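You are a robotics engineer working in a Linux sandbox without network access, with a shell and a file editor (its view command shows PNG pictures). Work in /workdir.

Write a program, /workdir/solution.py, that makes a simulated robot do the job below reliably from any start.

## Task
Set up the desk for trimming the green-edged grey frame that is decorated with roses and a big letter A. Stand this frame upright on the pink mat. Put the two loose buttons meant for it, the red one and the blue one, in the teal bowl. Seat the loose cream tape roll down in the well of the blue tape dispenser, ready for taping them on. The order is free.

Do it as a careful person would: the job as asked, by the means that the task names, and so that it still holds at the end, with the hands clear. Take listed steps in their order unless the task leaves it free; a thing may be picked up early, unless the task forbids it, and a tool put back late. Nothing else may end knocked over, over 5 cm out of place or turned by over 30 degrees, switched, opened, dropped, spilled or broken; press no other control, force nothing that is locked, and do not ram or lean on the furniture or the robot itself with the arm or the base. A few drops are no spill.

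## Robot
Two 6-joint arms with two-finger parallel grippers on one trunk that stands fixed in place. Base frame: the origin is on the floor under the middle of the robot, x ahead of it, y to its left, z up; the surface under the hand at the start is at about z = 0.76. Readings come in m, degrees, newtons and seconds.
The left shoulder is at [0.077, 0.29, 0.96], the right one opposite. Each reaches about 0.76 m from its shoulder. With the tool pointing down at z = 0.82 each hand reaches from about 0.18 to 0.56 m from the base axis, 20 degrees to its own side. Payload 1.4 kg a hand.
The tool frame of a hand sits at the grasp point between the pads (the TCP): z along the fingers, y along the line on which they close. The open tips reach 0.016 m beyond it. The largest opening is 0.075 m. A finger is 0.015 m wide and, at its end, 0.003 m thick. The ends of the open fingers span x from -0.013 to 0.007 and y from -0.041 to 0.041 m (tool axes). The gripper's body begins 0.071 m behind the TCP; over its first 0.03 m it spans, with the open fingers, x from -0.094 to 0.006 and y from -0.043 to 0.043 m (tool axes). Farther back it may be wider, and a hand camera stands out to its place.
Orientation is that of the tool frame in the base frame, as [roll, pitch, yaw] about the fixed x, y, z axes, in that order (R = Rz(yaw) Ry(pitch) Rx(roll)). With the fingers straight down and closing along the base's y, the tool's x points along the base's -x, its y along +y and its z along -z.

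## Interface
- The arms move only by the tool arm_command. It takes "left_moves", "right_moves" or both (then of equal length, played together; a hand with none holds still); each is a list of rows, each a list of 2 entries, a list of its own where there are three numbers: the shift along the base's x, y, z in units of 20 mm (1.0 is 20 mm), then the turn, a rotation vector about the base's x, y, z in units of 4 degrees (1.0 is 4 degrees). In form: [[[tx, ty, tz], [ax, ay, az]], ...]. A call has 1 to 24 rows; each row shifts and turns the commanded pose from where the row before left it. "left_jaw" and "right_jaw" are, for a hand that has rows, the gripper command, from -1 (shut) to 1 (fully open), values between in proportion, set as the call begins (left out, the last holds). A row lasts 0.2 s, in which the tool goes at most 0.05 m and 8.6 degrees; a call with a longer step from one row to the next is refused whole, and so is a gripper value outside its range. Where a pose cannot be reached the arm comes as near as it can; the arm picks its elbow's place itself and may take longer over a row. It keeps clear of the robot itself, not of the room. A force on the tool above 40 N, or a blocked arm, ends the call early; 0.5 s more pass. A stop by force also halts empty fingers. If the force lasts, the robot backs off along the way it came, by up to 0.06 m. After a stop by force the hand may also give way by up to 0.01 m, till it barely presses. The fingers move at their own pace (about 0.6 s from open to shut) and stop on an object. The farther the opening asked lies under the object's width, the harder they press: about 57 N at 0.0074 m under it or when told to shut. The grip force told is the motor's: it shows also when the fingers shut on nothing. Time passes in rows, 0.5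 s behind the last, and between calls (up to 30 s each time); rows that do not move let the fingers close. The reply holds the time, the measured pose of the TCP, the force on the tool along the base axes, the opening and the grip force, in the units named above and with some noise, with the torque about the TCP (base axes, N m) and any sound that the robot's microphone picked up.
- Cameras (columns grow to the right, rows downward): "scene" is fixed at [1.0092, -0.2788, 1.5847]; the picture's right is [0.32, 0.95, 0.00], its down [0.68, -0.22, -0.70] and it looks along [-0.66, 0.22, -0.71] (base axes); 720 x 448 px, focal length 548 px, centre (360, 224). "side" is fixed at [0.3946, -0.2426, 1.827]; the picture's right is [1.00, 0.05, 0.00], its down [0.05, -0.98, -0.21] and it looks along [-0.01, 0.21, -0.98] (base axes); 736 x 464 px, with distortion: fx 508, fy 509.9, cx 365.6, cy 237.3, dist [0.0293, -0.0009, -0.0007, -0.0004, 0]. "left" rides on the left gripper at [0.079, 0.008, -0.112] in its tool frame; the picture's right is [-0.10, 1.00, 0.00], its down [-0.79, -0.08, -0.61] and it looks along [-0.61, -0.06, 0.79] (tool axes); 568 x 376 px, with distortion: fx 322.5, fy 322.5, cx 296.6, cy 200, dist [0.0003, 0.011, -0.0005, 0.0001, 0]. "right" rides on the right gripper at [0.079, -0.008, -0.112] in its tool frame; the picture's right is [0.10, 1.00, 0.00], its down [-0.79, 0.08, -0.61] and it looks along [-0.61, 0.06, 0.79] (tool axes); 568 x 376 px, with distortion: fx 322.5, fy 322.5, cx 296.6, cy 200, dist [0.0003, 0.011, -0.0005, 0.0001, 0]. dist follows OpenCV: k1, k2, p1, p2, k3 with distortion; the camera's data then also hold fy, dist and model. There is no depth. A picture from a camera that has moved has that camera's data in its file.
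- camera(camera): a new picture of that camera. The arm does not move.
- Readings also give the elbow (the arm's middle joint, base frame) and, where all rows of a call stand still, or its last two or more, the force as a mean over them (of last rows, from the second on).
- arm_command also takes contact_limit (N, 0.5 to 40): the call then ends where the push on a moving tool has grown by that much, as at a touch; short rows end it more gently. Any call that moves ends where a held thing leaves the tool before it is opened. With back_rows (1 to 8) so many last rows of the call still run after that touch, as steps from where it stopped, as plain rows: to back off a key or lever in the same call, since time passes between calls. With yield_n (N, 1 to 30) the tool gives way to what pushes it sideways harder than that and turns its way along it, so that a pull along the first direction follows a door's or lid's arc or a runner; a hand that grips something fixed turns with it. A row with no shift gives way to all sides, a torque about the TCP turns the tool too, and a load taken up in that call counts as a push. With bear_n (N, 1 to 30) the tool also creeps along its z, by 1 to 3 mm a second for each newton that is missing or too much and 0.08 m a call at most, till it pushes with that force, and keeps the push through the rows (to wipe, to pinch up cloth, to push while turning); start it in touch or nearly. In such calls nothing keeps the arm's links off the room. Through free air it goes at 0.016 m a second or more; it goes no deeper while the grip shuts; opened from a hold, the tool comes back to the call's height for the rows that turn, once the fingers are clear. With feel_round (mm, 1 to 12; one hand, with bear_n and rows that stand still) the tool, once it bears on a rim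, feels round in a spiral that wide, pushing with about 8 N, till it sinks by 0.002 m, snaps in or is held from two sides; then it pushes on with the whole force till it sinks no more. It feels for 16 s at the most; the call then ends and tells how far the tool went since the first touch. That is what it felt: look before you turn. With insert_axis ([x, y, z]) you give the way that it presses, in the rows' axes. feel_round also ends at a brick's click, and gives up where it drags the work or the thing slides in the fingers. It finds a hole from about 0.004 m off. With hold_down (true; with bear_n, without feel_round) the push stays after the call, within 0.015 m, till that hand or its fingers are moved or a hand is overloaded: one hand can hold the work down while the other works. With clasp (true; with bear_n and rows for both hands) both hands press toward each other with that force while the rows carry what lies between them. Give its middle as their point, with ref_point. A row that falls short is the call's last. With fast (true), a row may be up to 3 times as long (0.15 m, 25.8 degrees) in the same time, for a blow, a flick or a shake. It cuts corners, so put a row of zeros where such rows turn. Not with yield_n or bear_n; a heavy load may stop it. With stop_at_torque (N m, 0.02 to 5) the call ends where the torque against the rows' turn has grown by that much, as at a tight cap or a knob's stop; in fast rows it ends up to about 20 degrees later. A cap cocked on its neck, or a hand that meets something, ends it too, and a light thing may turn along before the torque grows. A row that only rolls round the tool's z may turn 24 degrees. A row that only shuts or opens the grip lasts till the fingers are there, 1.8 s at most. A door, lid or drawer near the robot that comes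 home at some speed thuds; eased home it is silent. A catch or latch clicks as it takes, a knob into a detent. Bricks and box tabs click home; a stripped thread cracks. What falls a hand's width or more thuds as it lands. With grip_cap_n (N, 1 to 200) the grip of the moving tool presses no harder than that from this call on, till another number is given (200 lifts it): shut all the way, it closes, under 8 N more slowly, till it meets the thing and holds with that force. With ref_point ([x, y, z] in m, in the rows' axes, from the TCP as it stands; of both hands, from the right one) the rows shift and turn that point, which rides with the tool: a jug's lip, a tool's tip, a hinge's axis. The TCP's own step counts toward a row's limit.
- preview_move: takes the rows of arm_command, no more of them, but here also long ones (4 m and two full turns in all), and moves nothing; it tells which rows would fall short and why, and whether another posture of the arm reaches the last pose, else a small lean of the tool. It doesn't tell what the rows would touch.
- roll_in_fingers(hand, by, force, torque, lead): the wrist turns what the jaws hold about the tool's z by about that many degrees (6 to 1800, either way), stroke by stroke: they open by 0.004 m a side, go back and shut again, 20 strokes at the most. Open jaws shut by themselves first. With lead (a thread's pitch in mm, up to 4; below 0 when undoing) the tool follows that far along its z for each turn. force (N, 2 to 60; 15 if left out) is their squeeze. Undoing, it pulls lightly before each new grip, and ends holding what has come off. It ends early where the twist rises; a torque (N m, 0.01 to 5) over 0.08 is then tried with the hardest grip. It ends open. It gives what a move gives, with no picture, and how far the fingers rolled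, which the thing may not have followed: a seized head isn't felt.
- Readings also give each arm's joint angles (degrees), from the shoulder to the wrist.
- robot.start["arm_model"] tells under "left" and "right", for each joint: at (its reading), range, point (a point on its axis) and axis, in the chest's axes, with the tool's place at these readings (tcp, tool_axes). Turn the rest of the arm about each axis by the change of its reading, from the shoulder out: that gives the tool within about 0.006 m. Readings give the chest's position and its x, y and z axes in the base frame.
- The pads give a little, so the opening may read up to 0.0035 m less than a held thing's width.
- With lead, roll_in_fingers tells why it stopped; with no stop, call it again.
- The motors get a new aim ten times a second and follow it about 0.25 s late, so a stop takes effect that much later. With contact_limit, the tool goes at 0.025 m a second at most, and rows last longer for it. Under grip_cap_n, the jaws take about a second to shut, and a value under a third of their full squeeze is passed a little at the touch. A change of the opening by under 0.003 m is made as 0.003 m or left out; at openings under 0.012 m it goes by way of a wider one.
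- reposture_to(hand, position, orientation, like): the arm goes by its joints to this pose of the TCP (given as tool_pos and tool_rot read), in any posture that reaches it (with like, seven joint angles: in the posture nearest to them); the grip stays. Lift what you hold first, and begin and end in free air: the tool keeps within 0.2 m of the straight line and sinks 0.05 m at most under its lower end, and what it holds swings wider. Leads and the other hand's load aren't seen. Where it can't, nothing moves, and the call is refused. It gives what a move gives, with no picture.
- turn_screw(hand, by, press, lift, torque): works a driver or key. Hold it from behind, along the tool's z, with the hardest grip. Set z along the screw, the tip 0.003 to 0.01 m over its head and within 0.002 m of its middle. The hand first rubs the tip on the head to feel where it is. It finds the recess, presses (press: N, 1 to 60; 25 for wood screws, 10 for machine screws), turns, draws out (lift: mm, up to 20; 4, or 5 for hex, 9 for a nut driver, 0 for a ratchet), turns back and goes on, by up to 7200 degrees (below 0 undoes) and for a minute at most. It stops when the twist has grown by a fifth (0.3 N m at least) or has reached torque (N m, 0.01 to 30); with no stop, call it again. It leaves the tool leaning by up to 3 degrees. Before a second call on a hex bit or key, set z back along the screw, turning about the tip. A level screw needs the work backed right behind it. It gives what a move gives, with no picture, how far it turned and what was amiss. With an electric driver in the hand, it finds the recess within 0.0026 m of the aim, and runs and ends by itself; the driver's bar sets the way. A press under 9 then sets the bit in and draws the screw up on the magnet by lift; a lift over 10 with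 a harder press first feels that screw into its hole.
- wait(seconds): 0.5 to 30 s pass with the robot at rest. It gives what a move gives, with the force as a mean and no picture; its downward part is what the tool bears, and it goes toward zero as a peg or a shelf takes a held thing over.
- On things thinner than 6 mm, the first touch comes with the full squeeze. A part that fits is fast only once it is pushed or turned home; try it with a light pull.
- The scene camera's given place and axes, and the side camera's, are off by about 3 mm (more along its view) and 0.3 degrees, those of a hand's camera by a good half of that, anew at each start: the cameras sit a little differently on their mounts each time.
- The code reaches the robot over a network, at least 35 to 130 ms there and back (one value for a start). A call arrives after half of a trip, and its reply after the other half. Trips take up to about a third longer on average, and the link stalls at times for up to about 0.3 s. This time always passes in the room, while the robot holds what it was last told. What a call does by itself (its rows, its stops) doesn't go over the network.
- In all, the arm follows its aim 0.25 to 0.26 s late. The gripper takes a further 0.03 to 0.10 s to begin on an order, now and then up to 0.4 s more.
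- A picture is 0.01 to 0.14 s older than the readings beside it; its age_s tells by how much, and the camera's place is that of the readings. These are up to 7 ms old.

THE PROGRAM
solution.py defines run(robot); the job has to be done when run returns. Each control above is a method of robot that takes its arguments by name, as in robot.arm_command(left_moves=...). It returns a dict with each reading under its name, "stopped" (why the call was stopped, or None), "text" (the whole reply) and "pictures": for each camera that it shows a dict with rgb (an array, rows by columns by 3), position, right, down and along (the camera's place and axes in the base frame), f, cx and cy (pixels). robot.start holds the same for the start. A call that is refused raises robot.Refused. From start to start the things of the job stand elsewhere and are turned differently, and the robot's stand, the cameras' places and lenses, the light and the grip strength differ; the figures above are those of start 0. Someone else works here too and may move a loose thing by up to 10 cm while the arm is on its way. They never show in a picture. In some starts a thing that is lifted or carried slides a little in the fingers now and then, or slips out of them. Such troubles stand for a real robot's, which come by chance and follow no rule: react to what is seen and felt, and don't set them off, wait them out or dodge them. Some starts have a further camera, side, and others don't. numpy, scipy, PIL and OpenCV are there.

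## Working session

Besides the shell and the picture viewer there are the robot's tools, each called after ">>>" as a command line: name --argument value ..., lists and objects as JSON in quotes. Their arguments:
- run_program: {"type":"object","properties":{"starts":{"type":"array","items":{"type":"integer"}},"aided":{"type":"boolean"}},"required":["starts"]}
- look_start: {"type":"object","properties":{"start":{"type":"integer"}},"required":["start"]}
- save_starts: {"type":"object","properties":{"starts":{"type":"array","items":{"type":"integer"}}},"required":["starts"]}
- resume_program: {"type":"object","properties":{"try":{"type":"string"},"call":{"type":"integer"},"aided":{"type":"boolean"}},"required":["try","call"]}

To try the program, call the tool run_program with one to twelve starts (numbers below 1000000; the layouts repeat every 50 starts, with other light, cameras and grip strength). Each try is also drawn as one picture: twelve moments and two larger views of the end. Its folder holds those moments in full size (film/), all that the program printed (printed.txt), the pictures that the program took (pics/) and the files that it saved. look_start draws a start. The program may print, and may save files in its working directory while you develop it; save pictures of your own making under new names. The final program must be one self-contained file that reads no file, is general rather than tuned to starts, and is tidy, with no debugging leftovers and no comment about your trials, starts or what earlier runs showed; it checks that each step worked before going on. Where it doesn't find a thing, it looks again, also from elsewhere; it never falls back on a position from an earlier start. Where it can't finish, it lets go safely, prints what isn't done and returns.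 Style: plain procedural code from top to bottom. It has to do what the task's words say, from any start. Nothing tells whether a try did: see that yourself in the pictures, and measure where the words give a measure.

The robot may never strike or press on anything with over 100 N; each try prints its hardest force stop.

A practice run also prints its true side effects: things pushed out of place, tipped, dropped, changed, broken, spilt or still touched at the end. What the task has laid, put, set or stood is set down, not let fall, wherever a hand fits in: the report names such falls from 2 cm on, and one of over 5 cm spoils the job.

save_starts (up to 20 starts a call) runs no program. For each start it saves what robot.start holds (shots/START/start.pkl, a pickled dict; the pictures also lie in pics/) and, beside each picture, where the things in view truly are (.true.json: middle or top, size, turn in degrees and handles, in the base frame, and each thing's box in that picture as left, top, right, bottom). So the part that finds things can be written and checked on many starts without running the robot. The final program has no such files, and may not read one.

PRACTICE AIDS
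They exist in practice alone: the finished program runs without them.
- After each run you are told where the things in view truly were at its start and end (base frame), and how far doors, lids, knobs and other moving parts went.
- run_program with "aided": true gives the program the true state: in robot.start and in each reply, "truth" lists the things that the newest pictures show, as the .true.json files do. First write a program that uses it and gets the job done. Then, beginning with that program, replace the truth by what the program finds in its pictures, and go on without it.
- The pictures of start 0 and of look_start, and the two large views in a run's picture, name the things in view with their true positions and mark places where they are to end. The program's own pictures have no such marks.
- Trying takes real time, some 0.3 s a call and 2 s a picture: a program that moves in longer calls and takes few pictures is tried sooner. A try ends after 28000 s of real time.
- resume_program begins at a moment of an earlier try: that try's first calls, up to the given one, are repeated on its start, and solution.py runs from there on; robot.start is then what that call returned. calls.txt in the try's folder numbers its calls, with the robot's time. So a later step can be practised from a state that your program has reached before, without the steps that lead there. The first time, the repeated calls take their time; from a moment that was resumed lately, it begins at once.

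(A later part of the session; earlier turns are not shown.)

```bash
cd /workdir/dev; cat src/p3.py; cat wrapper.py; cat hooks.py; cat lib.py; cat show.sh
```

```text
# ---------------------------------------------------------------- what the things look like

COLOURS = {
    "red": lambda a, b, light: ramp(a, 0.7, 1.0) * ramp(b + 0.45 * a, -0.35, -0.1),
    "blue": lambda a, b, light: ramp(b - 0.5 * a, -0.1, 0.2) * ramp(a, 0.35, 0.15),
    "teal": lambda a, b, light: ramp(a, 0.12, -0.03) * ramp(b, -0.5, -0.3) * ramp(b + a, 0.05, -0.1) * ramp(light, 15, 35),
    "pink": lambda a, b, light: ramp(a, 0.08, 0.2) * ramp(b, -0.05, 0.04) * ramp(light, 40, 70),
    "pale": lambda a, b, light: ramp(a, 0.22, 0.06) * ramp(b, -0.35, -0.15) * ramp(light, 50, 100),
    "grey": lambda a, b, light: ramp(np.abs(a - 0.1), 0.3, 0.15) * ramp(b, -0.5, -0.3) * ramp(light, 250, 220),
    "green": lambda a, b, light: ramp(a, 0.35, 0.2) * ramp(b, -0.15, -0.3) * ramp(light, 190, 140),
    "cream": lambda a, b, light: ramp(a, 0.5, 0.3) * ramp(b, -0.7, -0.45) * ramp(b, 0.03, -0.03) * ramp(light, 60, 110),
    "brown": lambda a, b, light: ramp(a, 0.1, 0.3) * ramp(b, -0.05, -0.2) * ramp(light, 130, 80),
    "dark": lambda a, b, light: ramp(light, 90, 45) * ramp(b, -0.9, -0.55),
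    "wood": lambda a, b, light: ramp(a, 0.0, 0.1) * ramp(b + 0.7 * a, -0.12, -0.27) * ramp(light, 20, 35),
    "ground": lambda *hue: np.maximum(COLOURS["wood"](*hue), COLOURS["pink"](*hue)),
}


def ring(radius, count, height=0.0):
    angles = (np.arange(count) + 0.5) * 2 * np.pi / count
    return np.stack([radius * np.cos(angles), radius * np.sin(angles), np.full(count, height)], 1)


def spots(colour, weight, points, facing=Z, least=0.1):
    """Points that show a colour (or, with a weight below 0, don't) to an eye that they face."""
    points = np.asarray(points, float)
    return colour, weight / len(points), points, np.broadcast_to(facing, points.shape), least


def edges(points, along, facing, least=-0.15, most=2.0, weight=1.0):
    """Rows of point, direction, normal, the range of the cosine to the eye in which it shows, and weight."""
    return np.column_stack([points, np.broadcast_to(along, points.shape), np.broadcast_to(unit(facing), points.shape),
                            np.tile([least, most, weight], (len(points), 1))])


def straight(start, end, facing, step=0.005, **options):
    start, end = np.array(start, float), np.array(end, float)
    count = max(1, round(np.linalg.norm(end - start) / step))
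    return edges(start + (np.arange(count)[:, None] + 0.5) / count * (end - start), unit(end - start), facing, **options)


def button_model(colour):
    return {"spots": [spots(colour, 1, np.vstack([ring(0.004, 3, 0.004), ring(0.008, 7, 0.004)])),
                      spots(colour, -1, ring(0.018, 10))],
            "edges": edges(ring(0.011, 16, 0.003), np.cross(Z, ring(1, 16)), Z),
            "body": np.vstack([ring(0.011, 12, 0.004), [0.004 * Z]]), "step": 0.006, "yaws": [0.0]}


def bowl_model():
    wall = [ring(radius, 60, height) for radius, height in
            [(0.012, 0.008), (0.024, 0.009), (0.034, 0.013), (0.043, 0.021), (0.05, 0.032), (0.055, 0.042), (0.058, 0.046)]]
    return {"spots": [spots("teal", 1, np.vstack([ring(0.02, 6, 0.046), ring(0.042, 14, 0.046)])),
                      spots("teal", -1, ring(0.075, 16, 0.046))],
            "edges": edges(ring(0.0565, 40, 0.046), np.cross(Z, ring(1, 40)), Z),
            "body": np.vstack(wall), "step": 0.012, "yaws": [0.0]}


ROLL_RADIUS, ROLL_WIDTH = 0.0255, 0.019


def roll_model():
    """The origin is on the desk under the roll; its axle runs along x."""
    centre, out, half = ROLL_RADIUS * Z, ring(1, 24)[:, [2, 0, 1]], ROLL_WIDTH / 2
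    upper, around = out[out[:, 2] > 0.3], np.cross(X, out)
    marks = [spots("cream", 1, centre + ROLL_RADIUS * upper + x * X, upper) for x in (-0.005, 0.005)]
    marks.append(spots("cream", -1, ring(0.042, 10, ROLL_RADIUS)))
    lines = [edges(centre + ROLL_RADIUS * normals + x * X, X, normals, -0.09, 0.09)
             for normals in [ring(1, 36)[:, [2, 0, 1]]] for x in (-0.006, 0, 0.006)]
    for side in (-X, X):
        marks.append(spots("dark", 0.5, centre + 0.008 * out[::4] + half * side, side, 0.25))
        marks.append(spots("dark", 0.15, [centre + 0.014 * side], side, -0.2))
        lines.append(edges(centre + ROLL_RADIUS * out + half * side, around, out + side))
        lines.append(edges(centre + 0.0125 * out[::2] + half * side, around[::2], side, 0.2))
        lines.append(edges(centre + 0.0025 * out[::2] + 0.0135 * side, X, out[::2], -0.26, 0.26, 0.7))
    body = [centre + radius * out + x * X for x in (-half, half) for radius in (ROLL_RADIUS, 0.018)]
    return {"spots": marks, "edges": np.vstack(lines), "step": 0.008, "yaws": np.arange(0.0, 180, 30),
            "body": np.vstack(body + [centre + ROLL_RADIUS * out, [centre - 0.0165 * X, centre + 0.0165 * X]])}


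WALL_TOP, SEAT = 0.055, 0.0365


def dispenser_model():
    """The origin is on the desk under the middle of the axle's slots; x points away from the cutter."""
    marks = [spots("pale", 1, block([-0.014, 0.008, 0.018, 0.028], [-0.018, 0.018], [WALL_TOP])),
             spots("pale", 0.6, block([0.036, 0.044], [-0.012, 0, 0.012], [0.049])),
             spots("pale", 0.5, block([-0.057, -0.04], [-0.018, 0.018], [0.047])),
             spots("dark", 0.8, block([-0.014, -0.002, 0.01, 0.02], [-0.005, 0.005], [0.052])),
             spots("cream", 0.4, block([-0.05, -0.04, -0.03], [0.0], [0.0565])),
             spots("pale", -1, block([-0.05, -0.02, 0.01, 0.04], [-0.048, 0.048], [0.04]))]
    lines = [straight((0.029, -0.011, 0.053), (0.029, 0.011, 0.053), Z),
             straight((-0.023, -0.009, 0.0565), (-0.023, 0.009, 0.0565), Z),
             straight((-0.068, -0.01, 0.056), (-0.068, 0.01, 0.056), Z)]
    for s in (-1, 1):
        lines += [straight((x0, s * 0.012, WALL_TOP), (x1, s * 0.012, WALL_TOP), Z)
                  for x0, x1 in [(-0.016, -0.004), (0.004, 0.026)]]
        lines += [straight((x, s * 0.012, WALL_TOP), (x, s * 0.0175, WALL_TOP), Z, 0.002) for x in (-0.0032, 0.0032)]
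        lines += [straight((-0.003, s * 0.0175, WALL_TOP), (0.003, s * 0.0175, WALL_TOP), Z, 0.003),
                  straight((-0.058, s * 0.0095, 0.0565), (-0.025, s * 0.0095, 0.0565), Z, 0.008),
                  straight((-0.016, s * 0.024, 0.054), (0.03, s * 0.024, 0.054), Z + s * Y, 0.008),
                  straight((-0.058, s * 0.0275, 0.002), (0.043, s * 0.0275, 0.002), s * Y, 0.015, least=0.1)]
    body = block(span(-0.068, 0.052, 0.005), span(-0.026, 0.026, 0.0052), [0.01, 0.025, 0.04, WALL_TOP])
    return {"spots": marks, "edges": np.vstack(lines), "body": body, "step": 0.01, "yaws": np.arange(0.0, 360, 20)}


# The frame's board, in the frame's own axes: x across it, y up its slope, z out of its decorated face.
BOARD = shift([0, -0.047, 0]) @ turn(X, 51.0)
FEET = np.array([(-0.069, -0.047, 0), (0, -0.047, 0), (0.069, -0.047, 0), (-0.029, 0.063, 0), (0.021, 0.063, 0)])


def frame_model():
    """The origin is on the desk under the frame's middle; its strut stands toward y."""
    across, up, face = BOARD[:3, :3].T
    heights = span(0.02, 0.16, 0.028)
    marks = [spots("grey", 1, carry(BOARD, block([-0.047, 0.05], [0.1, 0.12, 0.14], [0.011])), face, 0.2),
             spots("grey", 0.6, carry(BOARD, block(span(-0.04, 0.04, 0.02), [0.155], [0.011])), face, 0.2),
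             spots("green", 0.7, carry(BOARD, block([-0.064, 0.064], heights, [0.004])), face, 0.2),
             spots("brown", 0.8, carry(BOARD, block([-0.012, 0.012], [0.05, 0.08, 0.11], [0.012])), face, 0.2),
             spots("ground", -1, carry(BOARD, block([-0.05, 0.05], heights, [0.006])), face, -0.1),
             spots("brown", 1.5, carry(BOARD, block([-0.055, 0, 0.055], heights[1:], [0.0])), -face, 0.15),
             spots("brown", 0.5, [(0, 0.052, 0.02), (0, 0.045, 0.04)], Y, 0.15),
             spots("ground", 1, carry(BOARD, block([-0.09, 0.09], heights[1:], [0.0])), Z, -1)]
    lines = []
    for left, right, top, depth, least in [(-0.069, 0.068, 0.17, 0.003, -2), (-0.057, 0.062, 0.164, 0.012, 0.1)]:
        corners = carry(BOARD, np.array([(left, 0.01, depth), (left, top, depth), (right, top, depth), (right, 0.01, depth)]))
        lines += [straight(a, b, face, 0.012, least=least) for a, b in zip(corners, corners[1:])]
    lines.append(straight(*carry(BOARD, block([-0.055, 0.06], [-0.001], [0.012])), face, 0.015, least=0.1))
    corners = [(-0.024, 0.044, 0.05), (-0.029, 0.063, 0), (0.021, 0.063, 0), (0.017, 0.044, 0.05)]
    lines += [straight(a, b, Y + 0.3 * Z, 0.008, least=0.0) for a, b in zip(corners, corners[1:])]
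    board = [block(span(-0.069, 0.069, 0.01), span(0, 0.172, 0.01), [0.0]),
             block(span(-0.058, 0.058, 0.01), span(0.003, 0.163, 0.01), [0.011]),
             block(span(-0.05, 0.04, 0.01), span(0.015, 0.145, 0.01), [0.025])]
    strut = [(x, 0.063 - 0.035 * t, 0.09 * t) for x in span(-0.029, 0.021, 0.01) for t in span(0, 1, 0.1)]
    return {"spots": marks, "edges": np.vstack(lines), "body": np.vstack([carry(BOARD, np.vstack(board)), strut]),
            "step": 0.018, "yaws": np.arange(0.0, 360, 20)}


def upper_part(model, floor):
    marks = [(colour, weight, points[points[:, 2] > floor], normals[points[:, 2] > floor], least)
             for colour, weight, points, normals, least in model["spots"] if points[:, 2].max() > floor]
    return dict(model, spots=marks, edges=model["edges"][model["edges"][:, 2] > floor])


SEATED_ROLL = upper_part(roll_model(), WALL_TOP - SEAT + ROLL_RADIUS + 0.001)
MODELS = {"frame": frame_model(), "dispenser": dispenser_model(), "bowl": bowl_model(), "roll": roll_model(),
          "red button": button_model("red"), "blue button": button_model("blue")}


# ---------------------------------------------------------------- finding things

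def colour_map(picture, colour):
    if colour not in picture:
        picture[colour] = (255 * COLOURS[colour](*hues(picture["rgb"])) * picture["open"]).astype(np.uint8)
    return picture[colour]


def edge_map(picture, level):
    """Strength and doubled direction of the picture's edges, widened more at each level."""
    if ("edges", level) not in picture:
        image = np.log(blur(picture["rgb"].astype(np.float32), 0.8) + 25)
        image = np.dstack([0.6 * image.mean(-1), image[..., 0] - image[..., 1], image[..., 2] - image[..., 1]])
        down, right = np.gradient(image, axis=(0, 1))
        xx, yy, xy = (right**2).sum(-1), (down**2).sum(-1), (right * down).sum(-1)
        field = np.dstack([xx - yy, 2 * xy]) / (1.5 * blur(xx + yy, 2) + 0.025**2)[..., None]
        field = blur(field * picture["open"][..., None], 0.7 * 2**level) * [1, 1.35, 2.2, 3.5][level]
        picture["edges", level] = (1000 * field).astype(np.int16)
    return picture["edges", level]


def judge(model, pictures, T, detail=None):
    """How well the model fits the pictures at each of the poses T, and in how many pictures it would show.

    Colours always count; edges count too if detail gives the length (m) to which they are to fit.
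    """
    colour, colour_seen, edge, edge_seen = np.zeros((4, len(T)))
    for picture in pictures:
        eye = carry(inverse(T), picture["pose"][None, :3, 3])[:, 0]
        distance = np.linalg.norm(eye, axis=1, keepdims=True)

        def cosine(points, normals):
            return (eye @ normals.T - (points * normals).sum(1)) / distance

        found, shown, due, best = np.zeros((4, len(T)))
        for name, weight, points, normals, least in model["spots"]:
            pixels, facing = project(picture, carry(T, points)), cosine(points, normals) > least
            found += weight * (sample(colour_map(picture, name), pixels) * facing).sum(1) / 255
            shown += abs(weight) * (sample(picture["open"], pixels) * facing).sum(1)
            due += abs(weight) * facing.sum(1)
            best += max(weight, 0) * facing.sum(1)
        shown /= due + 1e-6
        colour, colour_seen = colour + shown * found / (best + 1e-6), colour_seen + shown**2
        if detail is not None and shown.any():
            points, along, normals, limits = np.split(model["edges"], 4, axis=1)
            pixels = project(picture, carry(T, points))
            dx, dy = np.moveaxis(project(picture, carry(T, points + 0.001 * along)) - pixels, -1, 0)
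            length, facing = np.hypot(dx, dy) + 1e-6, cosine(points, normals)
            weight = length * limits[:, 2] * (facing > limits[:, 0]) * (facing < limits[:, 1])
            weight /= weight.sum(1, keepdims=True) + 1e-6
            level = int(np.clip(np.log2(detail * picture["f"] / distance.mean() / 1.2) + 0.5, 0, 3))
            field = sample(edge_map(picture, level), pixels) / 1000
            edge += (weight * (field[..., 0] * (dy**2 - dx**2) - field[..., 1] * 2 * dx * dy) / length**2).sum(1)
            edge_seen += (weight * sample(picture["open"], pixels)).sum(1)
    return colour / (colour_seen + 0.4) + 1.3 * edge / (edge_seen + 0.4), colour_seen


def refine(model, pictures, T, spread, axes=None):
    """Climb from the pose T to the best fit nearby. spread is a twist in the pose axes, or in the thing's own."""
    axes = T if axes is None else axes
    mean, spread, rest = np.zeros(6), np.asarray(spread, float), inverse(axes) @ T
    scale, size = spread, np.abs(model["body"][:, :2]).max()
    for _ in range(8):
        twists = mean + scale * rng.normal(size=(80, 6))
        scores = judge(model, pictures, axes @ twist(twists) @ rest, max(scale[:3].max(), 0.5 * size * scale[3:].max()))[0]
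        best = twists[np.argsort(-scores + 0.003 * ((twists / (spread + 1e-9)) ** 2).sum(1))[:10]]
        scale = 0.35 * scale + 0.65 * np.sqrt(best.var(0) + 0.5 * (best.mean(0) - mean) ** 2)
        mean = best.mean(0)
    T = axes @ twist(mean) @ rest
    (score,), (views,) = judge(model, pictures, T[None], 0.0015)
    return T, score * (views + 0.4) / (views + 0.15)


def search(model, pictures, around, reach, taken=np.zeros((0, 3)), rest=np.eye(4), keep=3):
    """The likeliest pose, and its score, of a thing that rests within reach of a place, but not on the taken points."""
    step, yaws = model["step"], model["yaws"]
    tries = block(*[middle + span(-r, r, step) for middle, r in zip(around, reach)], yaws)
    tries = tries[cKDTree(taken[:, :2]).query(tries[:, :2])[0] > 0.009]
    if not len(tries):
        return standing(*around, 0.0), 0.0
    scores = np.concatenate([judge(model, pictures, standing(*tries[i:i + 4000].T) @ rest)[0]
                             for i in range(0, len(tries), 4000)])
    tries = tries[np.argsort(-scores)[:600]]
    tries = tries[np.argsort(-judge(model, pictures, standing(*tries.T) @ rest, 0.5 * step)[0])]
    spread, fits = [0.6 * step, 0.6 * step, 0, 0, 0, 0.2 * (len(yaws) > 1)], []
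    while len(tries) and len(fits) < keep:
        fits.append(refine(model, pictures, standing(*tries[0]) @ rest, spread, standing(*tries[0])))
        apart = np.abs(tries - tries[0])
        tries = tries[(np.hypot(apart[:, 0], apart[:, 1]) > 2.2 * step) | (np.abs(apart[:, 2] - 180) < 140)]
    return best_of(fits)


def best_of(fits):
    return max(fits, key=lambda fit: fit[1])


def body(name):
    return carry(things[name], MODELS[name]["body"])


def without(picture, points):
    """A copy of the picture in which what lies behind these points counts as hidden."""
    copy = {key: picture[key] for key in ("rgb", "pose", "f", "fy", "cx", "cy", "lens")}
    outline = cv2.convexHull(project(picture, points).astype(np.int32))
    copy["open"] = picture["open"] * cv2.erode(cv2.fillConvexPoly(np.ones_like(picture["open"]), outline, 0), disc(7))
    return copy


def disc(size):
    return cv2.getStructuringElement(cv2.MORPH_ELLIPSE, (size, size))


import sys; sys.path.insert(0,'/workdir/dev')
from hooks import dev_run
def run(robot): dev_run(robot)
from lib import *
def install(g):
    np=g['np']; state=g['state']; things=g['things']
    def tru(name):
        T=state['robot'].truth
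        if not T: return None
        k={'frame':'decorated letter frame','bowl':'bead bowl','roll':'tape roll','dispenser':'tape dispenser'}.get(name,'button')
        return [t for t in T if t['name']==k]
    def fmt(name,T):
        c={'roll':[0,0,0.0255],'dispenser':[-0.007,0,0.028],'frame':[0,0,0.069],'bowl':[0,0,0.023]}.get(name,[0,0,0.002]); P=T[:3,:3]@c+T[:3,3]; yaw=np.degrees(np.arctan2(T[1,0],T[0,0]))
        s=f'{(P*1e3).round(1)} yaw {yaw:.0f}'; t=tru(name)
        if t:
            t=min(t,key=lambda t:np.linalg.norm(P-t['centre'])); a=(yaw-t['yaw']-90*(name=='dispenser')+90)%180-90
            s+=f" err {((P-t['centre'])*1e3).round(1)}"+('' if 'b' in name else f' {a:.1f}')
        return s
    def note(tag,*a):
        if tag=='plan': p=a[0]; say('PLAN',p['name'],p['hand'],'final' if p['final'] else 'STOPOVER',f"{p['score']:.1f}",'place',p['place'][:3,3],'skew',np.degrees(g['untwist'](p['skew'])[3:]).round(),'q',g['joints_for'](p['hand'],things[p['name']]@p['skew']@p['hold']).round(),g['joints_for'](p['hand'],p['place']@p['hold']).round())
        elif len(a)>2 and np.shape(a[1])==(4,4): say(tag,a[0],fmt(a[0],a[1]),np.round(a[2],2),*[(np.asarray(x)*1e3).round(1) if isinstance(x,np.ndarray) else x for x in a[3:]])
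        else: say(tag,*[(np.asarray(x)*1e3).round(1) if isinstance(x,(np.ndarray,float)) else x for x in a])
    g['note']=note
    look0=g['look']
    def look(c):
        p=look0(c)
        if c in g['SIDE']: say(f"  pic#{getattr(state['robot'],'i',0) if isinstance(state['robot'],Replay) else len(state['robot'].log)}",c[0],'' if p['placed'] else 'UNPLACED',f"q={p['quality']:.2f} a={p['area']*1e4:.0f} chi={p.get('chi',-1):.0f}",(p.get('miss',np.zeros(6))*[1e3,1e3,1e3,57,57,57]).round(1))
        return p
    g['look']=look
    travel0=g['travel']
    def travel(*a,**k):
        ok=travel0(*a,**k)
        if not ok: say('TRAVEL FAILED',a)
        return ok
    g['travel']=travel
PARTS=['p1','p2','p3','p4','p5','p6']
def dev_run(robot):
    g={}; load_parts(g,PARTS); install(g); robot=Rec(robot); open('source.py','w').write(source(PARTS)); t=time.process_time()
    try: g['run'](robot)
    finally: robot.dump(); say('cpu',time.process_time()-t)
import sys, os, glob, pickle, time
sys.path.insert(0,'/workdir/dev')
def source(parts): return ''.join(open(f'/workdir/dev/src/{p}.py').read() for p in parts)
def load_parts(g, parts):
    for p in parts:
        f=f'/workdir/dev/src/{p}.py'; exec(compile(open(f).read(),f,'exec'),g)
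import numpy as np
np.set_printoptions(precision=3,suppress=True,linewidth=200)
class Rec:
    def __init__(s,robot): s.r=robot; s.start=robot.start; s.Refused=robot.Refused; s.log=[]; s.truth=robot.start.get('truth')
    def __getattr__(s,n):
        f=getattr(s.r,n)
        def call(**kw):
            rep=f(**kw); s.log.append((n,kw,rep))
            if rep.get('truth'): s.truth=rep['truth']
            if n!='camera':
                h='left' if 'left_moves' in kw else 'right'; o={k:v for k,v in kw.items() if not k.endswith('_moves')}
                say(f"  #{len(s.log)} t={rep['time']:.1f} {h[0]} n={len(kw.get(h+'_moves',[]))}",o or '',rep[h+'_tool_pos'],'F',rep[h+'_contact_force'],'gap',rep[h+'_finger_gap'],rep[h+'_grasp_force'],rep['stopped'] or '',[v for k,v in rep.items() if 'sound' in k or 'hear' in k] or '')
            return rep
        return call
    def dump(s): pickle.dump((s.start,s.log),open('log.pkl','wb'))
class Done(Exception): pass
class Replay:
    class Refused(Exception): pass
    def __init__(s,run):
        s.start,s.log=pickle.load(open(glob.glob(f'/workdir/runs/{run}/log.pkl')[0],'rb')); s.i=0; s.truth=s.start.get('truth')
    def __getattr__(s,n):
        def call(**kw):
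            if s.i>=len(s.log) or s.log[s.i][0]!=n: raise Done(s.i)
            s.i+=1; rep=s.log[s.i-1][2]
            if rep.get('truth'): s.truth=rep['truth']
            return rep
        return call
SAY=['say.txt']
def say(*a):
    if SAY[0] is None: print(*a)
    else:
        with open(SAY[0],'a') as f: print(*a,file=f)
#!/bin/bash
# show.sh run [pattern-from] [pattern-to]
sed -e 's/stopped in row/STOP/; s/ (left hand)//; s/ (right hand)//; s/right_jaw/jaw/; s/left_jaw/jaw/; s/.grip_cap_n.: 200, //' /workdir/runs/$1/say.txt | sed -n "/${2:-.}/,/${3:-ZZZ}/p" | cut -c1-${W:-150}
```

```bash
cd /workdir/dev; ls ../runs | tail -20; ls ../runs/011_start0; ./show.sh 011_start0 | grep -v '^  ' | head -120
```

```text
003_start0
004_start4
004_start7
005_start4
005_start7
006_start4
007_start0
007_start1
007_start2
008_start2
008_start4
009_start2
009_start4
010_start4
011_start0
011_start1
011_start3
calls.txt
film
film.png
log.pkl
pics
printed.txt
say.txt
solution.py
source.py
find frame [362.8 198.8 829. ] yaw 79 err [ 3.8 -4.2  0. ] 0.2 [1.7]
find dispenser [ 452.2 -113.9  788. ] yaw -0 [1.81]
find bowl [ 430.9 -293.4  783. ] yaw 0 err [-0.1 -4.4  0. ] [2.1]
find roll [477.6 108.3 785.5] yaw 50 err [ 2.6 -4.7  0.5] 0.7 [1.45 0.38]
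find red button [267.  117.2 762. ] yaw 0 err [ 3.  -3.8  0. ] [ 1.7  -0.01]
find blue button [ 297.8 -180.1  762. ] yaw 0 err [ 1.8 -4.1  0. ] [ 2.03 -0.01]
PLAN roll left final 7.2 place [ 0.472 -0.114  0.783] skew [0. 0. 0.] q [ 25.  47.  76.  47.  87. -20.] [ 53.  54.  65.  34. 120.  42.]
refit roll [478.  108.3 785.5] yaw 49 err [ 3.  -4.7  0.5] 0.5 [1.64 1.64] False
refit roll [477.3 108.6 785.5] yaw 49 err [ 2.3 -4.4  0.5] -0.0 [1.18 0.79] False
took roll left
refit dispenser [ 452.8 -113.8  788. ] yaw -0 err [ 2.8 -3.8  0. ] -0.4 [1.25 0.67] False
regauge roll [ 456.9 -114.1  850.5] yaw 89 err [ 0.9 -4.1  0.5] -1.0 [0.99] [-1.6  0.3  1.4  9.7 -0.8 -3.8]
over [ 0.1 -0.8 82.8]
blocked [ 2.7 -4.1 81.3]
refit dispenser [ 452.8 -113.6  788. ] yaw -1 err [ 2.8 -3.6 -0. ] -0.6 [1.35 0.6 ] False
regauge roll [ 458.1 -115.   853.4] yaw 89 err [ 2.1 -3.   0.4] -0.9 [1.02] [ 0.4 -0.3  0.2  7.6  9.5 -2.9]
over [ 0.4  0.8 83.9]
near [ 0.   0.9 64.4]
down [-1.1 -0.6 51. ] 54.7
seated roll [ 461.1 -115.4  815.2] yaw 88 err [ 51.1 -22.4  10.2] -2.4 [0.74]
setback
find frame [362.6 199.4 829. ] yaw 79 err [ 3.6 -3.6  0. ] 0.1 [1.72 1.92]
find dispenser [406.  358.6 788. ] yaw 63 err [ 0.  -5.4  2. ] 0.2 [0.9  0.22]
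find bowl [ 431.1 -293.4  783. ] yaw 0 err [ 0.1 -4.4  0. ] [2.08 2.28]
find roll [ 236.2 -433.4  785.5] yaw 0 [0.83]
find red button [267.  117.4 762. ] yaw 0 err [ 3.  -3.6  0. ] [1.5 0.  1.7]
find blue button [ 298.1 -180.3  762. ] yaw 0 err [ 2.1 -4.3  0. ] [ 2.01 -0.    2.2 ]
find frame [362.4 199.2 829. ] yaw 79 err [ 3.4 -3.8 -0. ] 0.0 [1.65 1.85]
find dispenser [404.3 355.8 788. ] yaw -115 err [-1.7 -8.2  2. ] 1.8 [0.88]
find bowl [ 430.7 -292.9  783. ] yaw 0 err [-0.3 -3.9  0. ] [2.07 2.27]
find roll [545.6 376.  785.5] yaw -3 [0.86]
find red button [266.8 116.2 762. ] yaw 0 err [ 2.8 -4.8  0. ] [ 1.59 -0.02  1.79]
find blue button [ 297.8 -179.8  762. ] yaw 0 err [ 1.8 -3.8  0. ] [ 2.04 -0.01  2.24]
PLAN frame left final 7.2 place [ 0.652 -0.036  0.762] skew [0. 0. 0.] q [ 25. -25. 160.   7.  98.  97.] [32. 56. 57. 29. 97. 96.]
refit frame [363.  198.3 829. ] yaw 79 err [ 4.  -4.7 -0. ] 0.2 [1.48 1.48] False
refit frame [363.4 197.8 829. ] yaw 79 err [ 4.4 -5.2 -0. ] 0.3 [1.43 1.42] False
took frame left
regauge frame [640.8 -27.8 834.9] yaw 70 err [ 1.8 -4.8 -2.1] 0.2 [1.49] [  0.2   0.1  -3.4   7.8 -16.2   7.7]
down 3.8
refit frame [652.5 -36.6 831. ] yaw 76 err [ 4.5 -4.6 -3. ] 4.6 [1.3  1.31] False
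TRAVEL FAILED ('left', array([-50., -10.,  80.,  80.,  90.,   0.]), 0.2)
find frame [653.2 -38.3 831. ] yaw 74 err [ 5.2 -6.3 -3. ] 2.5 [1.33 1.55]
find dispenser [406.1 358.9 788. ] yaw 63 err [ 0.1 -5.1  2. ] -0.4 [0.92]
find bowl [ 431.  -293.2  783. ] yaw 0 err [ 0.  -4.2  0. ] [2.09 2.29]
find roll [ 236.4 -439.3  785.5] yaw 2 [0.87]
find red button [267.3 117.8 762. ] yaw 0 err [ 3.3 -3.2  0. ] [1.67 0.01 1.87]
find blue button [ 298.1 -180.3  762. ] yaw 0 err [ 2.1 -4.3  0. ] [2.01 0.01 2.21]
find frame [653.  -36.7 831. ] yaw 75 err [ 5.  -4.7 -3. ] 4.3 [1.3  1.52]
find dispenser [407.5 358.3 788. ] yaw 65 err [ 1.5 -5.7  2. ] 2.4 [0.93]
find bowl [ 430.8 -293.3  783. ] yaw 0 err [-0.2 -4.3  0. ] [2.1 2.3]
find roll [394.  310.9 785.5] yaw 66 [0.95]
find red button [267.4 115.1 762. ] yaw 0 err [ 3.4 -5.9  0. ] [ 1.72 -0.01  1.92]
find blue button [ 298.1 -179.8  762. ] yaw 0 err [ 2.1 -3.8  0. ] [ 1.84 -0.01  2.04]
PLAN red button right final 7.1 place [ 0.431 -0.293  0.776] skew [0. 0. 0.] q [62. 63. 53. 63. 90. 31.] [  6.  39.  96.  45.  91. -39.]
refit red button [266.7 117.5 762. ] yaw 0 err [ 2.7 -3.5  0. ] [1.96 1.96] False
refit red button [267. 117. 762.] yaw 0 err [ 3. -4.  0.] [1.8 1.8] False
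down -3.2 [-0.4  0.7  3.2]
took red button right
refit bowl [ 431.1 -294.7  783. ] yaw 0 err [ 0.1 -5.7  0. ] [2.05 2.05] False
down 0.3
in bowl red button [ 430.9 -293.8  769. ] yaw 0 err [ 0.9 -4.8  0. ] [1.99]
find frame [652.9 -38.5 831. ] yaw 74 err [ 4.9 -6.5 -3. ] 3.0 [1.32 1.55]
find dispenser [406.  358.8 788. ] yaw 63 err [-0.  -5.2  2. ] -0.2 [0.92]
find bowl [ 431.4 -293.5  783. ] yaw 0 err [ 0.4 -4.5  0. ] [2.05 2.25]
find roll [390.5 313.1 785.5] yaw 63 [0.88]
find red button [ 430.4 -292.9  769. ] yaw 0 err [ 0.4 -3.9  0. ] [0.86 2.19]
find blue button [ 298.1 -180.   762. ] yaw 0 err [ 2.1 -4.   0. ] [1.96 0.83 2.16]
find frame [653.2 -38.2 831. ] yaw 74 err [ 5.2 -6.2 -3. ] 2.7 [1.36 1.57]
find dispenser [405.9 357.6 788. ] yaw 63 err [-0.1 -6.4  2. ] 0.3 [0.88]
find bowl [ 431.1 -293.6  783. ] yaw 0 err [ 0.1 -4.6  0. ] [2.08 2.28]
find roll [550.4 376.2 785.5] yaw 14 [0.83]
find red button [ 430.6 -293.1  769. ] yaw 0 err [ 0.6 -4.1  0. ] [0.85 2.2 ]
find blue button [ 298.  -180.4  762. ] yaw 0 err [ 2.  -4.4  0. ] [1.98 0.85 2.19]
PLAN blue button right final 7.0 place [ 0.431 -0.294  0.776] skew [0. 0. 0.] q [ 22.  23. 128.  29.  90.  37.] [  5.  40.  94.  46.  90. -26.]
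refit blue button [ 297.7 -178.9  762. ] yaw 0 err [ 1.7 -2.9  0. ] [2.07 2.07] False
refit blue button [ 297.2 -179.2  762. ] yaw 0 err [ 1.2 -3.2  0. ] [2.1 2.1] False
down -3.7 [-0.1 -0.4  3.7]
took blue button right
refit bowl [ 430.8 -294.4  783. ] yaw 0 err [-0.2 -5.4  0. ] [1.89 1.89] False
down -1.1
in bowl blue button [ 431.5 -293.1  769. ] yaw 0 err [ 1.5 -4.1  0. ] [1.9]
find frame [653.1 -38.7 831. ] yaw 73 err [ 5.1 -6.7 -3. ] 2.5 [1.31 1.54]
find dispenser [406.3 359.4 788. ] yaw 62 err [ 0.3 -4.6  2. ] -0.7 [0.92]
find bowl [ 431.3 -293.9  783. ] yaw 0 err [ 0.3 -4.9  0. ] [2.09 2.29]
find roll [ 236.4 -439.4  785.5] yaw 1 [0.91]
find red button [ 430.8 -294.1  769. ] yaw 0 err [ 1.8 -4.1 -3. ] [0.85 1.5 ]
find blue button [ 430.7 -294.1  769. ] yaw 0 err [ 1.7 -4.1 -3. ] [0.51 2.42]
find frame [653.6 -38.4 831. ] yaw 73 err [ 5.6 -6.4 -3. ] 2.3 [1.26 1.5 ]
find dispenser [405.8 357.9 788. ] yaw 63 err [-0.2 -6.1  2. ] -0.0 [0.91]
find bowl [ 431.5 -292.8  783. ] yaw 0 err [ 0.5 -3.8  0. ] [2.1 2.3]
find roll [392.7 312.4 785.5] yaw 63 [0.94]
find red button [ 430.9 -293.8  769. ] yaw 0 err [ 1.9 -3.8 -3. ] [0.95 1.46]
find blue button [ 430.7 -293.8  769. ] yaw 0 err [ 1.7 -3.8 -3. ] [0.52 2.38]
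find frame [652.7 -38.1 831. ] yaw 74 err [ 4.7 -6.1 -3. ] 3.1 [1.31 1.54]
find dispenser [404.3 355.8 788. ] yaw -116 err [-1.7 -8.2  2. ] 1.1 [0.85]
find bowl [ 430.8 -293.4  783. ] yaw 0 err [-0.2 -4.4  0. ] [2.03 2.23]
find roll [392.2 312.3 785.5] yaw 66 [0.92]
find red button [ 430.6 -294.5  769. ] yaw 0 err [ 0.6 -5.5  0. ] [0.88 1.44]
find blue button [ 430.3 -294.6  769. ] yaw 0 err [ 0.3 -5.6  0. ] [0.56 2.36]
cpu 135.595824605
```

```bash
cd /workdir/dev; cat sh.py; cat pics.py; cat ev.py; cat t24.py; cat t23.py
```

```text
import sys
from common import *
run=sys.argv[1]; cols=int(sys.argv[2]); names=sys.argv[3:]
fs=[]
for n in names: fs+=sorted(glob.glob(f'/workdir/runs/{run}*/pics/{n}*.png'))
ims=[cv2.imread(f)[:,:,::-1] for f in fs]
sheet(ims,cols,'/workdir/tmp/s.png',[os.path.basename(f) for f in fs])
from ev import *
class One:
    def __init__(s,start): s.start=start
    def camera(s,camera): return s.rep
def extract(run,upto=10**9):
    f=f'/workdir/tmp/pics_{run}.pkl'
    start,log=pickle.load(open(f'/workdir/runs/{run}/log.pkl','rb'))
    R=One(start); begin(R)
    if os.path.exists(f):
        out,extra,a=pickle.load(open(f,'rb')); state.update(extra); arms.update(a); return out
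    out={}; n=0
    for i,(name,kw,r) in enumerate(log[:upto],1):
        if name!='camera': state['reply']=r; continue
        R.rep=r; c=kw['camera']; p=look(c)
        if c=='scene' and 'scene' not in state['fixed']: state['fixed']['scene']=p['pose']; add_to_map(p)
        elif c=='side' and 'side' not in state['fixed']:
            register(p,np.array([0.006]*3+[0.01]*3)); state['fixed']['side']=p['pose']; add_to_map(p)
        elif c in SIDE and n<6: n+=1; add_to_map(p)
        p['truth']=r.get('truth'); p['reply']={k:v for k,v in state['reply'].items() if k not in ('pictures','truth')}
        if c in SIDE: p['tool']=p['pose']@inverse(arms[c]['mount']); p['gap']=gap(c)
        out[i]=p
    pickle.dump((out,{k:state[k] for k in ('map','weight','fixed')},arms),open(f,'wb')); return out
def offset(P):
    """scene-frame offset from truth, from the dispenser in the first survey"""
    first=list(P.values())[2:10]; T,_=search('dispenser',first); things['dispenser']=T
    t=[t for p in P.values() for t in p['truth'] or [] if t['name']=='tape dispenser'][0]
    return T@inverse(standing(*t['centre'][:2],t['yaw']+90)@shift(0.007*X))
def true_of(p,name):
    t=[t for t in p['truth'] if t['name']==name]
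    return t[0] if t else None
from lib import *; import common as C
load_parts(globals(),['p1','p2','p3','p4','p5','p6'])
def truths(T,red=None):
    N={t['name']:t for t in T}; out={}
    for n,k in (('frame','decorated letter frame'),('bowl','bead bowl'),('roll','tape roll')):
        if k in N: out[n]=standing(*N[k]['centre'][:2],N[k]['yaw'])
    if 'tape dispenser' in N: k=N['tape dispenser']; out['dispenser']=standing(*k['centre'][:2],k['yaw']+90)@shift(0.007*X)
    bs=sorted([t for t in T if t['name']=='button'],key=lambda t:-t['centre'][1])
    if len(bs)>=2: out['red button'],out['blue button']=[standing(*b['centre'][:2],0.) for b in (bs[0],bs[-1])]
    return out
def err(n,T,G):
    d=(T[:2,3]-G[:2,3])*1e3; a=np.degrees(untwist(inverse(G)@T)[5])
    if n=='roll': a=(a+90)%180-90
    if 'bowl' in n or 'button' in n: a=0
    return np.r_[d,a]
def draw(p,n,T,col=(0,255,255),im=None,k=1):
    im=cv2.resize(p['rgb'],None,fx=k,fy=k,interpolation=cv2.INTER_CUBIC) if im is None else im
    E=MODELS[n]['edges']; eye=carry(inverse(T),p['pose'][None,:3,3])[0]; c=((eye-E[:,:3])*E[:,6:9]).sum(1)/np.linalg.norm(eye); E=E[(c>E[:,9])&(c<E[:,10])]
    for u in project(p,carry(T,E[:,:3])): cv2.circle(im,tuple(np.rint((u+0.5)*k-0.5).astype(int).tolist()),1,col,-1)
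    return im
def crop(p,n,T,size=240,G=None,half=None):
    B=carry(T,MODELS[n]['body']); u=project(p,B); c=(u.max(0)+u.min(0))/2; r=half or max(12,(u.max(0)-u.min(0)).max()*0.65); k=size/2/r
    q=dict(p); q['f']=p['f']*k; q['fy']=p['fy']*k; q['cx']=(p['cx']-c[0]+r)*k; q['cy']=(p['cy']-c[1]+r)*k
    q['rgb']=cv2.warpAffine(p['rgb'],np.array([[k,0,(r-c[0])*k],[0,k,(r-c[1])*k]]),(size,size),flags=cv2.INTER_CUBIC)
    im=draw(q,n,T)
    return im if G is None else draw(q,n,G,(255,0,255),im)
if __name__=='__main__':
    cams=sys.argv[1].split(','); names=[n for n in MODELS if sys.argv[2]=='all' or n.split()[0] in sys.argv[2].split(',')]
    for s in map(int,sys.argv[3:]):
        V=pickle.load(open(f'/workdir/tmp/views{s}.pkl','rb')); P=[V[c] for c in cams]; G=truths(C.truth(s)); t=time.time(); R={}
        if s in (16,17,23): G['red button'],G['blue button']=G['blue button'],G['red button']
        for n in names:
            r=search(n,P); e=err(n,r[0][0],G[n]); bad=[sc for T,sc in r if np.abs(err(n,T,G[n])/[20,20,15]).max()>1]
            R[n]=(e,r[0][1],max(bad+[0]),r[0][0],G[n])
        pickle.dump((R,time.time()-t),open(f'/workdir/tmp/det{s}.pkl','wb'))
from ev import *
import types
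def setup(s):
    d=C.load(s); begin(types.SimpleNamespace(start=d)); state['reply']=dict(d)
    for h in SIDE: state['reply'][h+'_joint angles']=np.insert(PARK,2,0)
    V=pickle.load(open(f'/workdir/tmp/views{s}.pkl','rb')); things.update(truths(C.truth(s))); map_desk(list(V.values())); return V
if __name__=='__main__':
  ims=[]
  for s,n in ((23,'red button'),(33,'roll'),(36,'frame'),(15,'frame')):
    V=setup(s); ims.append(V['side']['rgb']); print(s,{k:(v[:2,3].round(3).tolist(),round(np.degrees(untwist(v)[5]))) for k,v in things.items()})
    H,_=grasps(n); P,c=goals(n)
    for h in SIDE:
        T=sources(n)[0][:,None]@H; e=ease(h,n,T); q=joints_for(h,stations(n,T[e>-50]))
        print(h,'src reach',(e>-50).sum(),'clear',np.sort(clearance(h,q,OPENING[n],obstacles(h,n),touching=True).min(-1))[::-1][:6]*1e3, 'best margins',margin(joints_for(h,stations(n,T))).max((0,1)))
        T=P[:,None]@H; e=ease(h,n,T); q=joints_for(h,stations(n,T[e>-50][:3000]))
        print(h,'dst reach',(e>-50).sum(),'clear',np.sort(clearance(h,q,0.033,obstacles(h,n,'dispenser' if n=='roll' else None),touching=True).min(-1))[::-1][:6]*1e3)
  C.sheet(ims,2,'/workdir/tmp/s.png')
from lib import *; import common as C
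load_parts(globals(),['p1','p2','p3','p4','p5','p6'])
import types
from ev import truths
for s in map(int,sys.argv[1:]):
    d=C.load(s); begin(types.SimpleNamespace(start=d)); state['reply']=dict(d)
    for h in SIDE: state['reply'][h+'_joint angles']=np.insert(PARK,2,0)
    V=pickle.load(open(f'/workdir/tmp/views{s}.pkl','rb')); things.update(truths(C.truth(s))); map_desk(list(V.values())); out=f'{s:2d}'; t=time.time()
    A,o=C.deskframe(s); lever=cKDTree(np.linspace([0.045,-0.35,0.17],[0.19,-0.35,0.08],20)@A.T+o)
    for n in ('roll','frame','red button','blue button'):
        p=plan_move(n,*goals(n)); tag=''
        if p is None:
            p=plan_move(n,*stopovers(n))
            if p: things[n]=p['place']; tag=p['hand'][0]+'>'; p=plan_move(n,*goals(n))
        if p is None: out+=f' | {n[:4]} NONE {tag}'; continue
        tl=[np.degrees(np.arccos(-(T@p['hold'])[2,2])) for T in (things[n],p['place'])]
        out+=f" | {tag}{p['hand'][0]} {p['score']:.1f} t{tl[0]:.0f},{tl[1]:.0f}"
        if n=='frame': out+=f" e{room(state['mat'],carry(p['place'],FEET)).min()*1e3:.0f} k{np.degrees(untwist(p['skew'])[5]):.0f}"
        if 'blue' in n: c,r=arm_balls(p['hand'],joints_for(p['hand'],stations(n,p['place']@p['hold'])),0.035); out+=f" lever {(lever.query(c)[0]-r).min()*1e3-8:.0f}"
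        things[n]=p['place']
    print(out,f'{time.time()-t:.0f}s')
```

View /workdir/runs/011_start0/film.png

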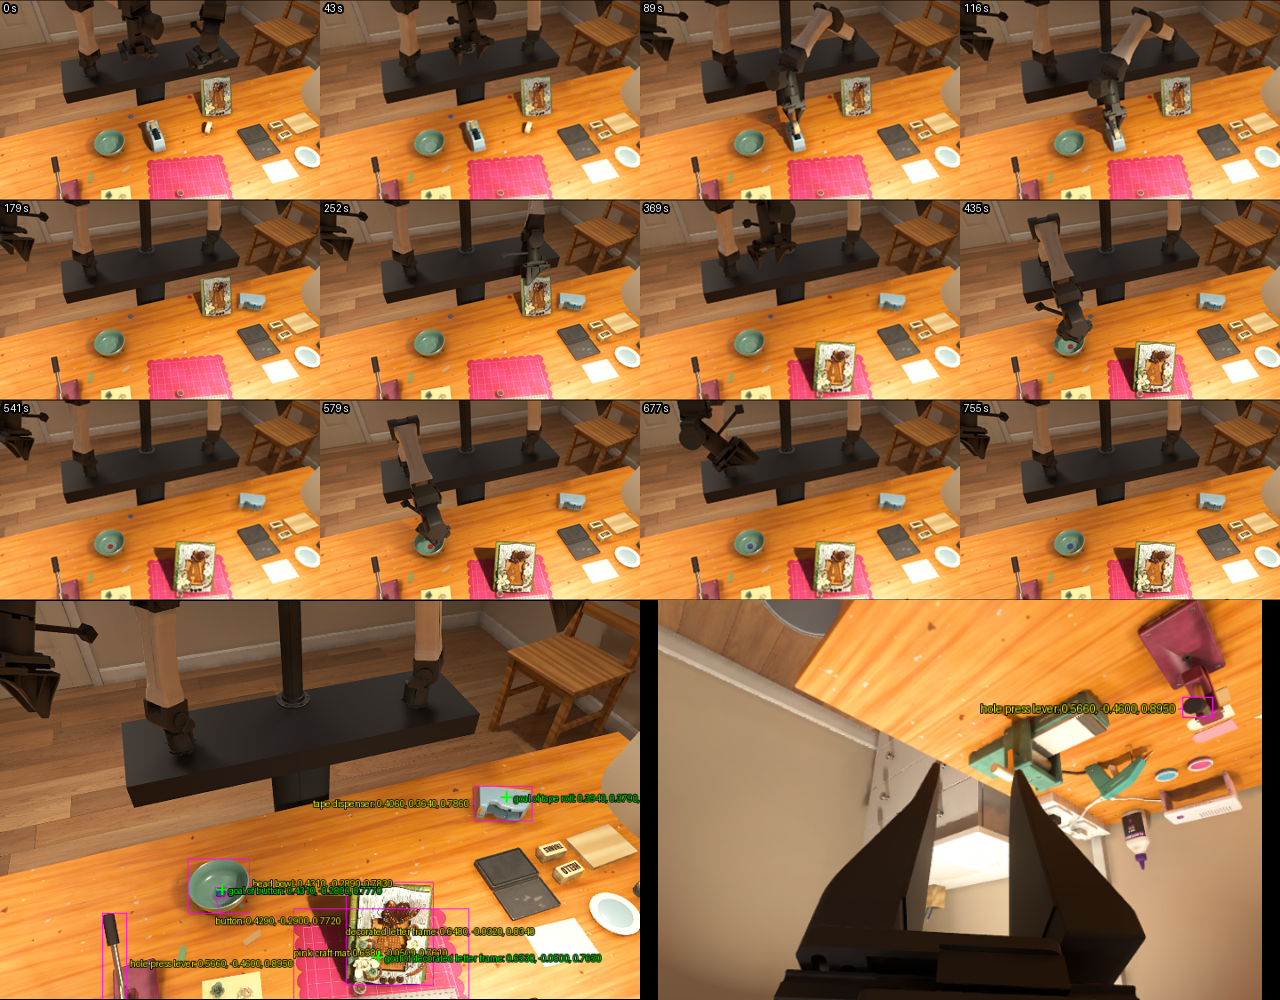

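```bash
cd /workdir/dev; W=170 ./show.sh 011_start0 'PLAN frame' 'TRAVEL FAILED'; cat ../runs/011_start0/printed.txt | tail -20
```

```text
PLAN frame left final 7.2 place [ 0.652 -0.036  0.762] skew [0. 0. 0.] q [ 25. -25. 160.   7.  98.  97.] [32. 56. 57. 29. 97. 96.]
  #104 t=242.7 l n=1 {'jaw': 0.5466666666666669} [0.2307, 0.5041, 1.1286] F [0.9, -1.9, -1.5] gap 0.058 0.0  
  #105 t=246.6 l n=16  [0.2713, 0.1703, 0.9223] F [0.8, 1.3, 3.7] gap 0.058 0.0  
  #108 t=247.8 l n=1  [0.2712, 0.1703, 0.9222] F [0.8, 0.2, 2.1] gap 0.058 0.1  
  pic#109 l  q=0.52 a=618 chi=2 [ 0.4 -1.9 -1.4 -0.  -0.2  0. ]
refit frame [363.  198.3 829. ] yaw 79 err [ 4.  -4.7 -0. ] 0.2 [1.48 1.48] False
  #110 t=250.1 l n=6  [0.289, 0.168, 0.9016] F [-1.5, -1.0, 1.0] gap 0.058 0.0  
  #111 t=252.1 l n=7  [0.3045, 0.1638, 0.8794] F [-0.2, -0.3, 0.7] gap 0.058 0.0  
  #114 t=253.2 l n=1  [0.3044, 0.1639, 0.8794] F [-0.5, 0.4, 1.9] gap 0.058 0.0  
  pic#115 l  q=0.61 a=579 chi=2 [-0.5 -1.7 -0.1  0.1 -0.1 -0.1]
refit frame [363.4 197.8 829. ] yaw 79 err [ 4.4 -5.2 -0. ] 0.3 [1.43 1.42] False
  #116 t=255.4 l n=4  [0.3069, 0.1667, 0.8793] F [1.4, -2.7, 0.8] gap 0.058 0.1  
  #117 t=257.0 l n=2 {'jaw': -1.0} [0.3071, 0.167, 0.8793] F [0.0, -0.6, -0.1] gap 0.0118 56.4  
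took frame left
  #118 t=259.0 l n=7  [0.2997, 0.1693, 0.9025] F [0.9, 0.9, -5.0] gap 0.0118 57.0  
  #119 t=263.4 l n=19  [0.584, -0.0538, 0.8936] F [-5.9, 4.9, -2.9] gap 0.0118 57.0  
  #120 t=264.2 l n=1  [0.584, -0.0539, 0.8937] F [-6.4, 4.5, -2.2] gap 0.0118 56.7  
  pic#121 l  q=0.70 a=605 chi=3 [-0.9 -0.5 -2.1  0.1  0.2  0.1]
regauge frame [640.8 -27.8 834.9] yaw 70 err [ 1.8 -4.8 -2.1] 0.2 [1.49] [  0.2   0.1  -3.4   7.8 -16.2   7.7]
  #124 t=266.9 l n=6  [0.5924, -0.0588, 0.9015] F [-3.9, 4.2, -0.7] gap 0.0118 57.0  
  #125 t=268.5 l n=5  [0.5931, -0.0616, 0.8948] F [1.0, -0.5, 0.4] gap 0.0118 57.0  
  #126 t=270.1 l n=5  [0.5952, -0.0609, 0.8929] F [-0.6, 0.9, 2.2] gap 0.0118 57.0  
  #127 t=271.5 l n=4  [0.5941, -0.0609, 0.8923] F [3.2, -1.9, 1.4] gap 0.0118 57.3  
down 3.8
  #128 t=272.9 l n=2 {'jaw': 0.5466666666666669} [0.597, -0.0624, 0.8953] F [1.3, -1.4, -0.7] gap 0.0582 0.0  
  #129 t=275.7 l n=11  [0.572, -0.0519, 0.9531] F [5.4, -4.1, 0.1] gap 0.0582 0.0  
  #130 t=276.5 l n=1  [0.5719, -0.0519, 0.9531] F [5.4, -2.0, 1.0] gap 0.0582 0.1  
  pic#131 l  q=0.59 a=774 chi=1 [-0.5  0.3 -1.1  0.1  0.1  0. ]
refit frame [652.5 -36.6 831. ] yaw 76 err [ 4.5 -4.6 -3. ] 4.6 [1.3  1.31] False
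  #134 t=282.8 l n=23  [0.2389, 0.5, 1.1468] F [-1.3, -0.4, -2.8] gap 0.0582 0.1  
TRAVEL FAILED ('left', array([-50., -10.,  80.,  80.,  90.,   0.]), 0.2)
Not done: the tape roll is not seated in the dispenser.
```

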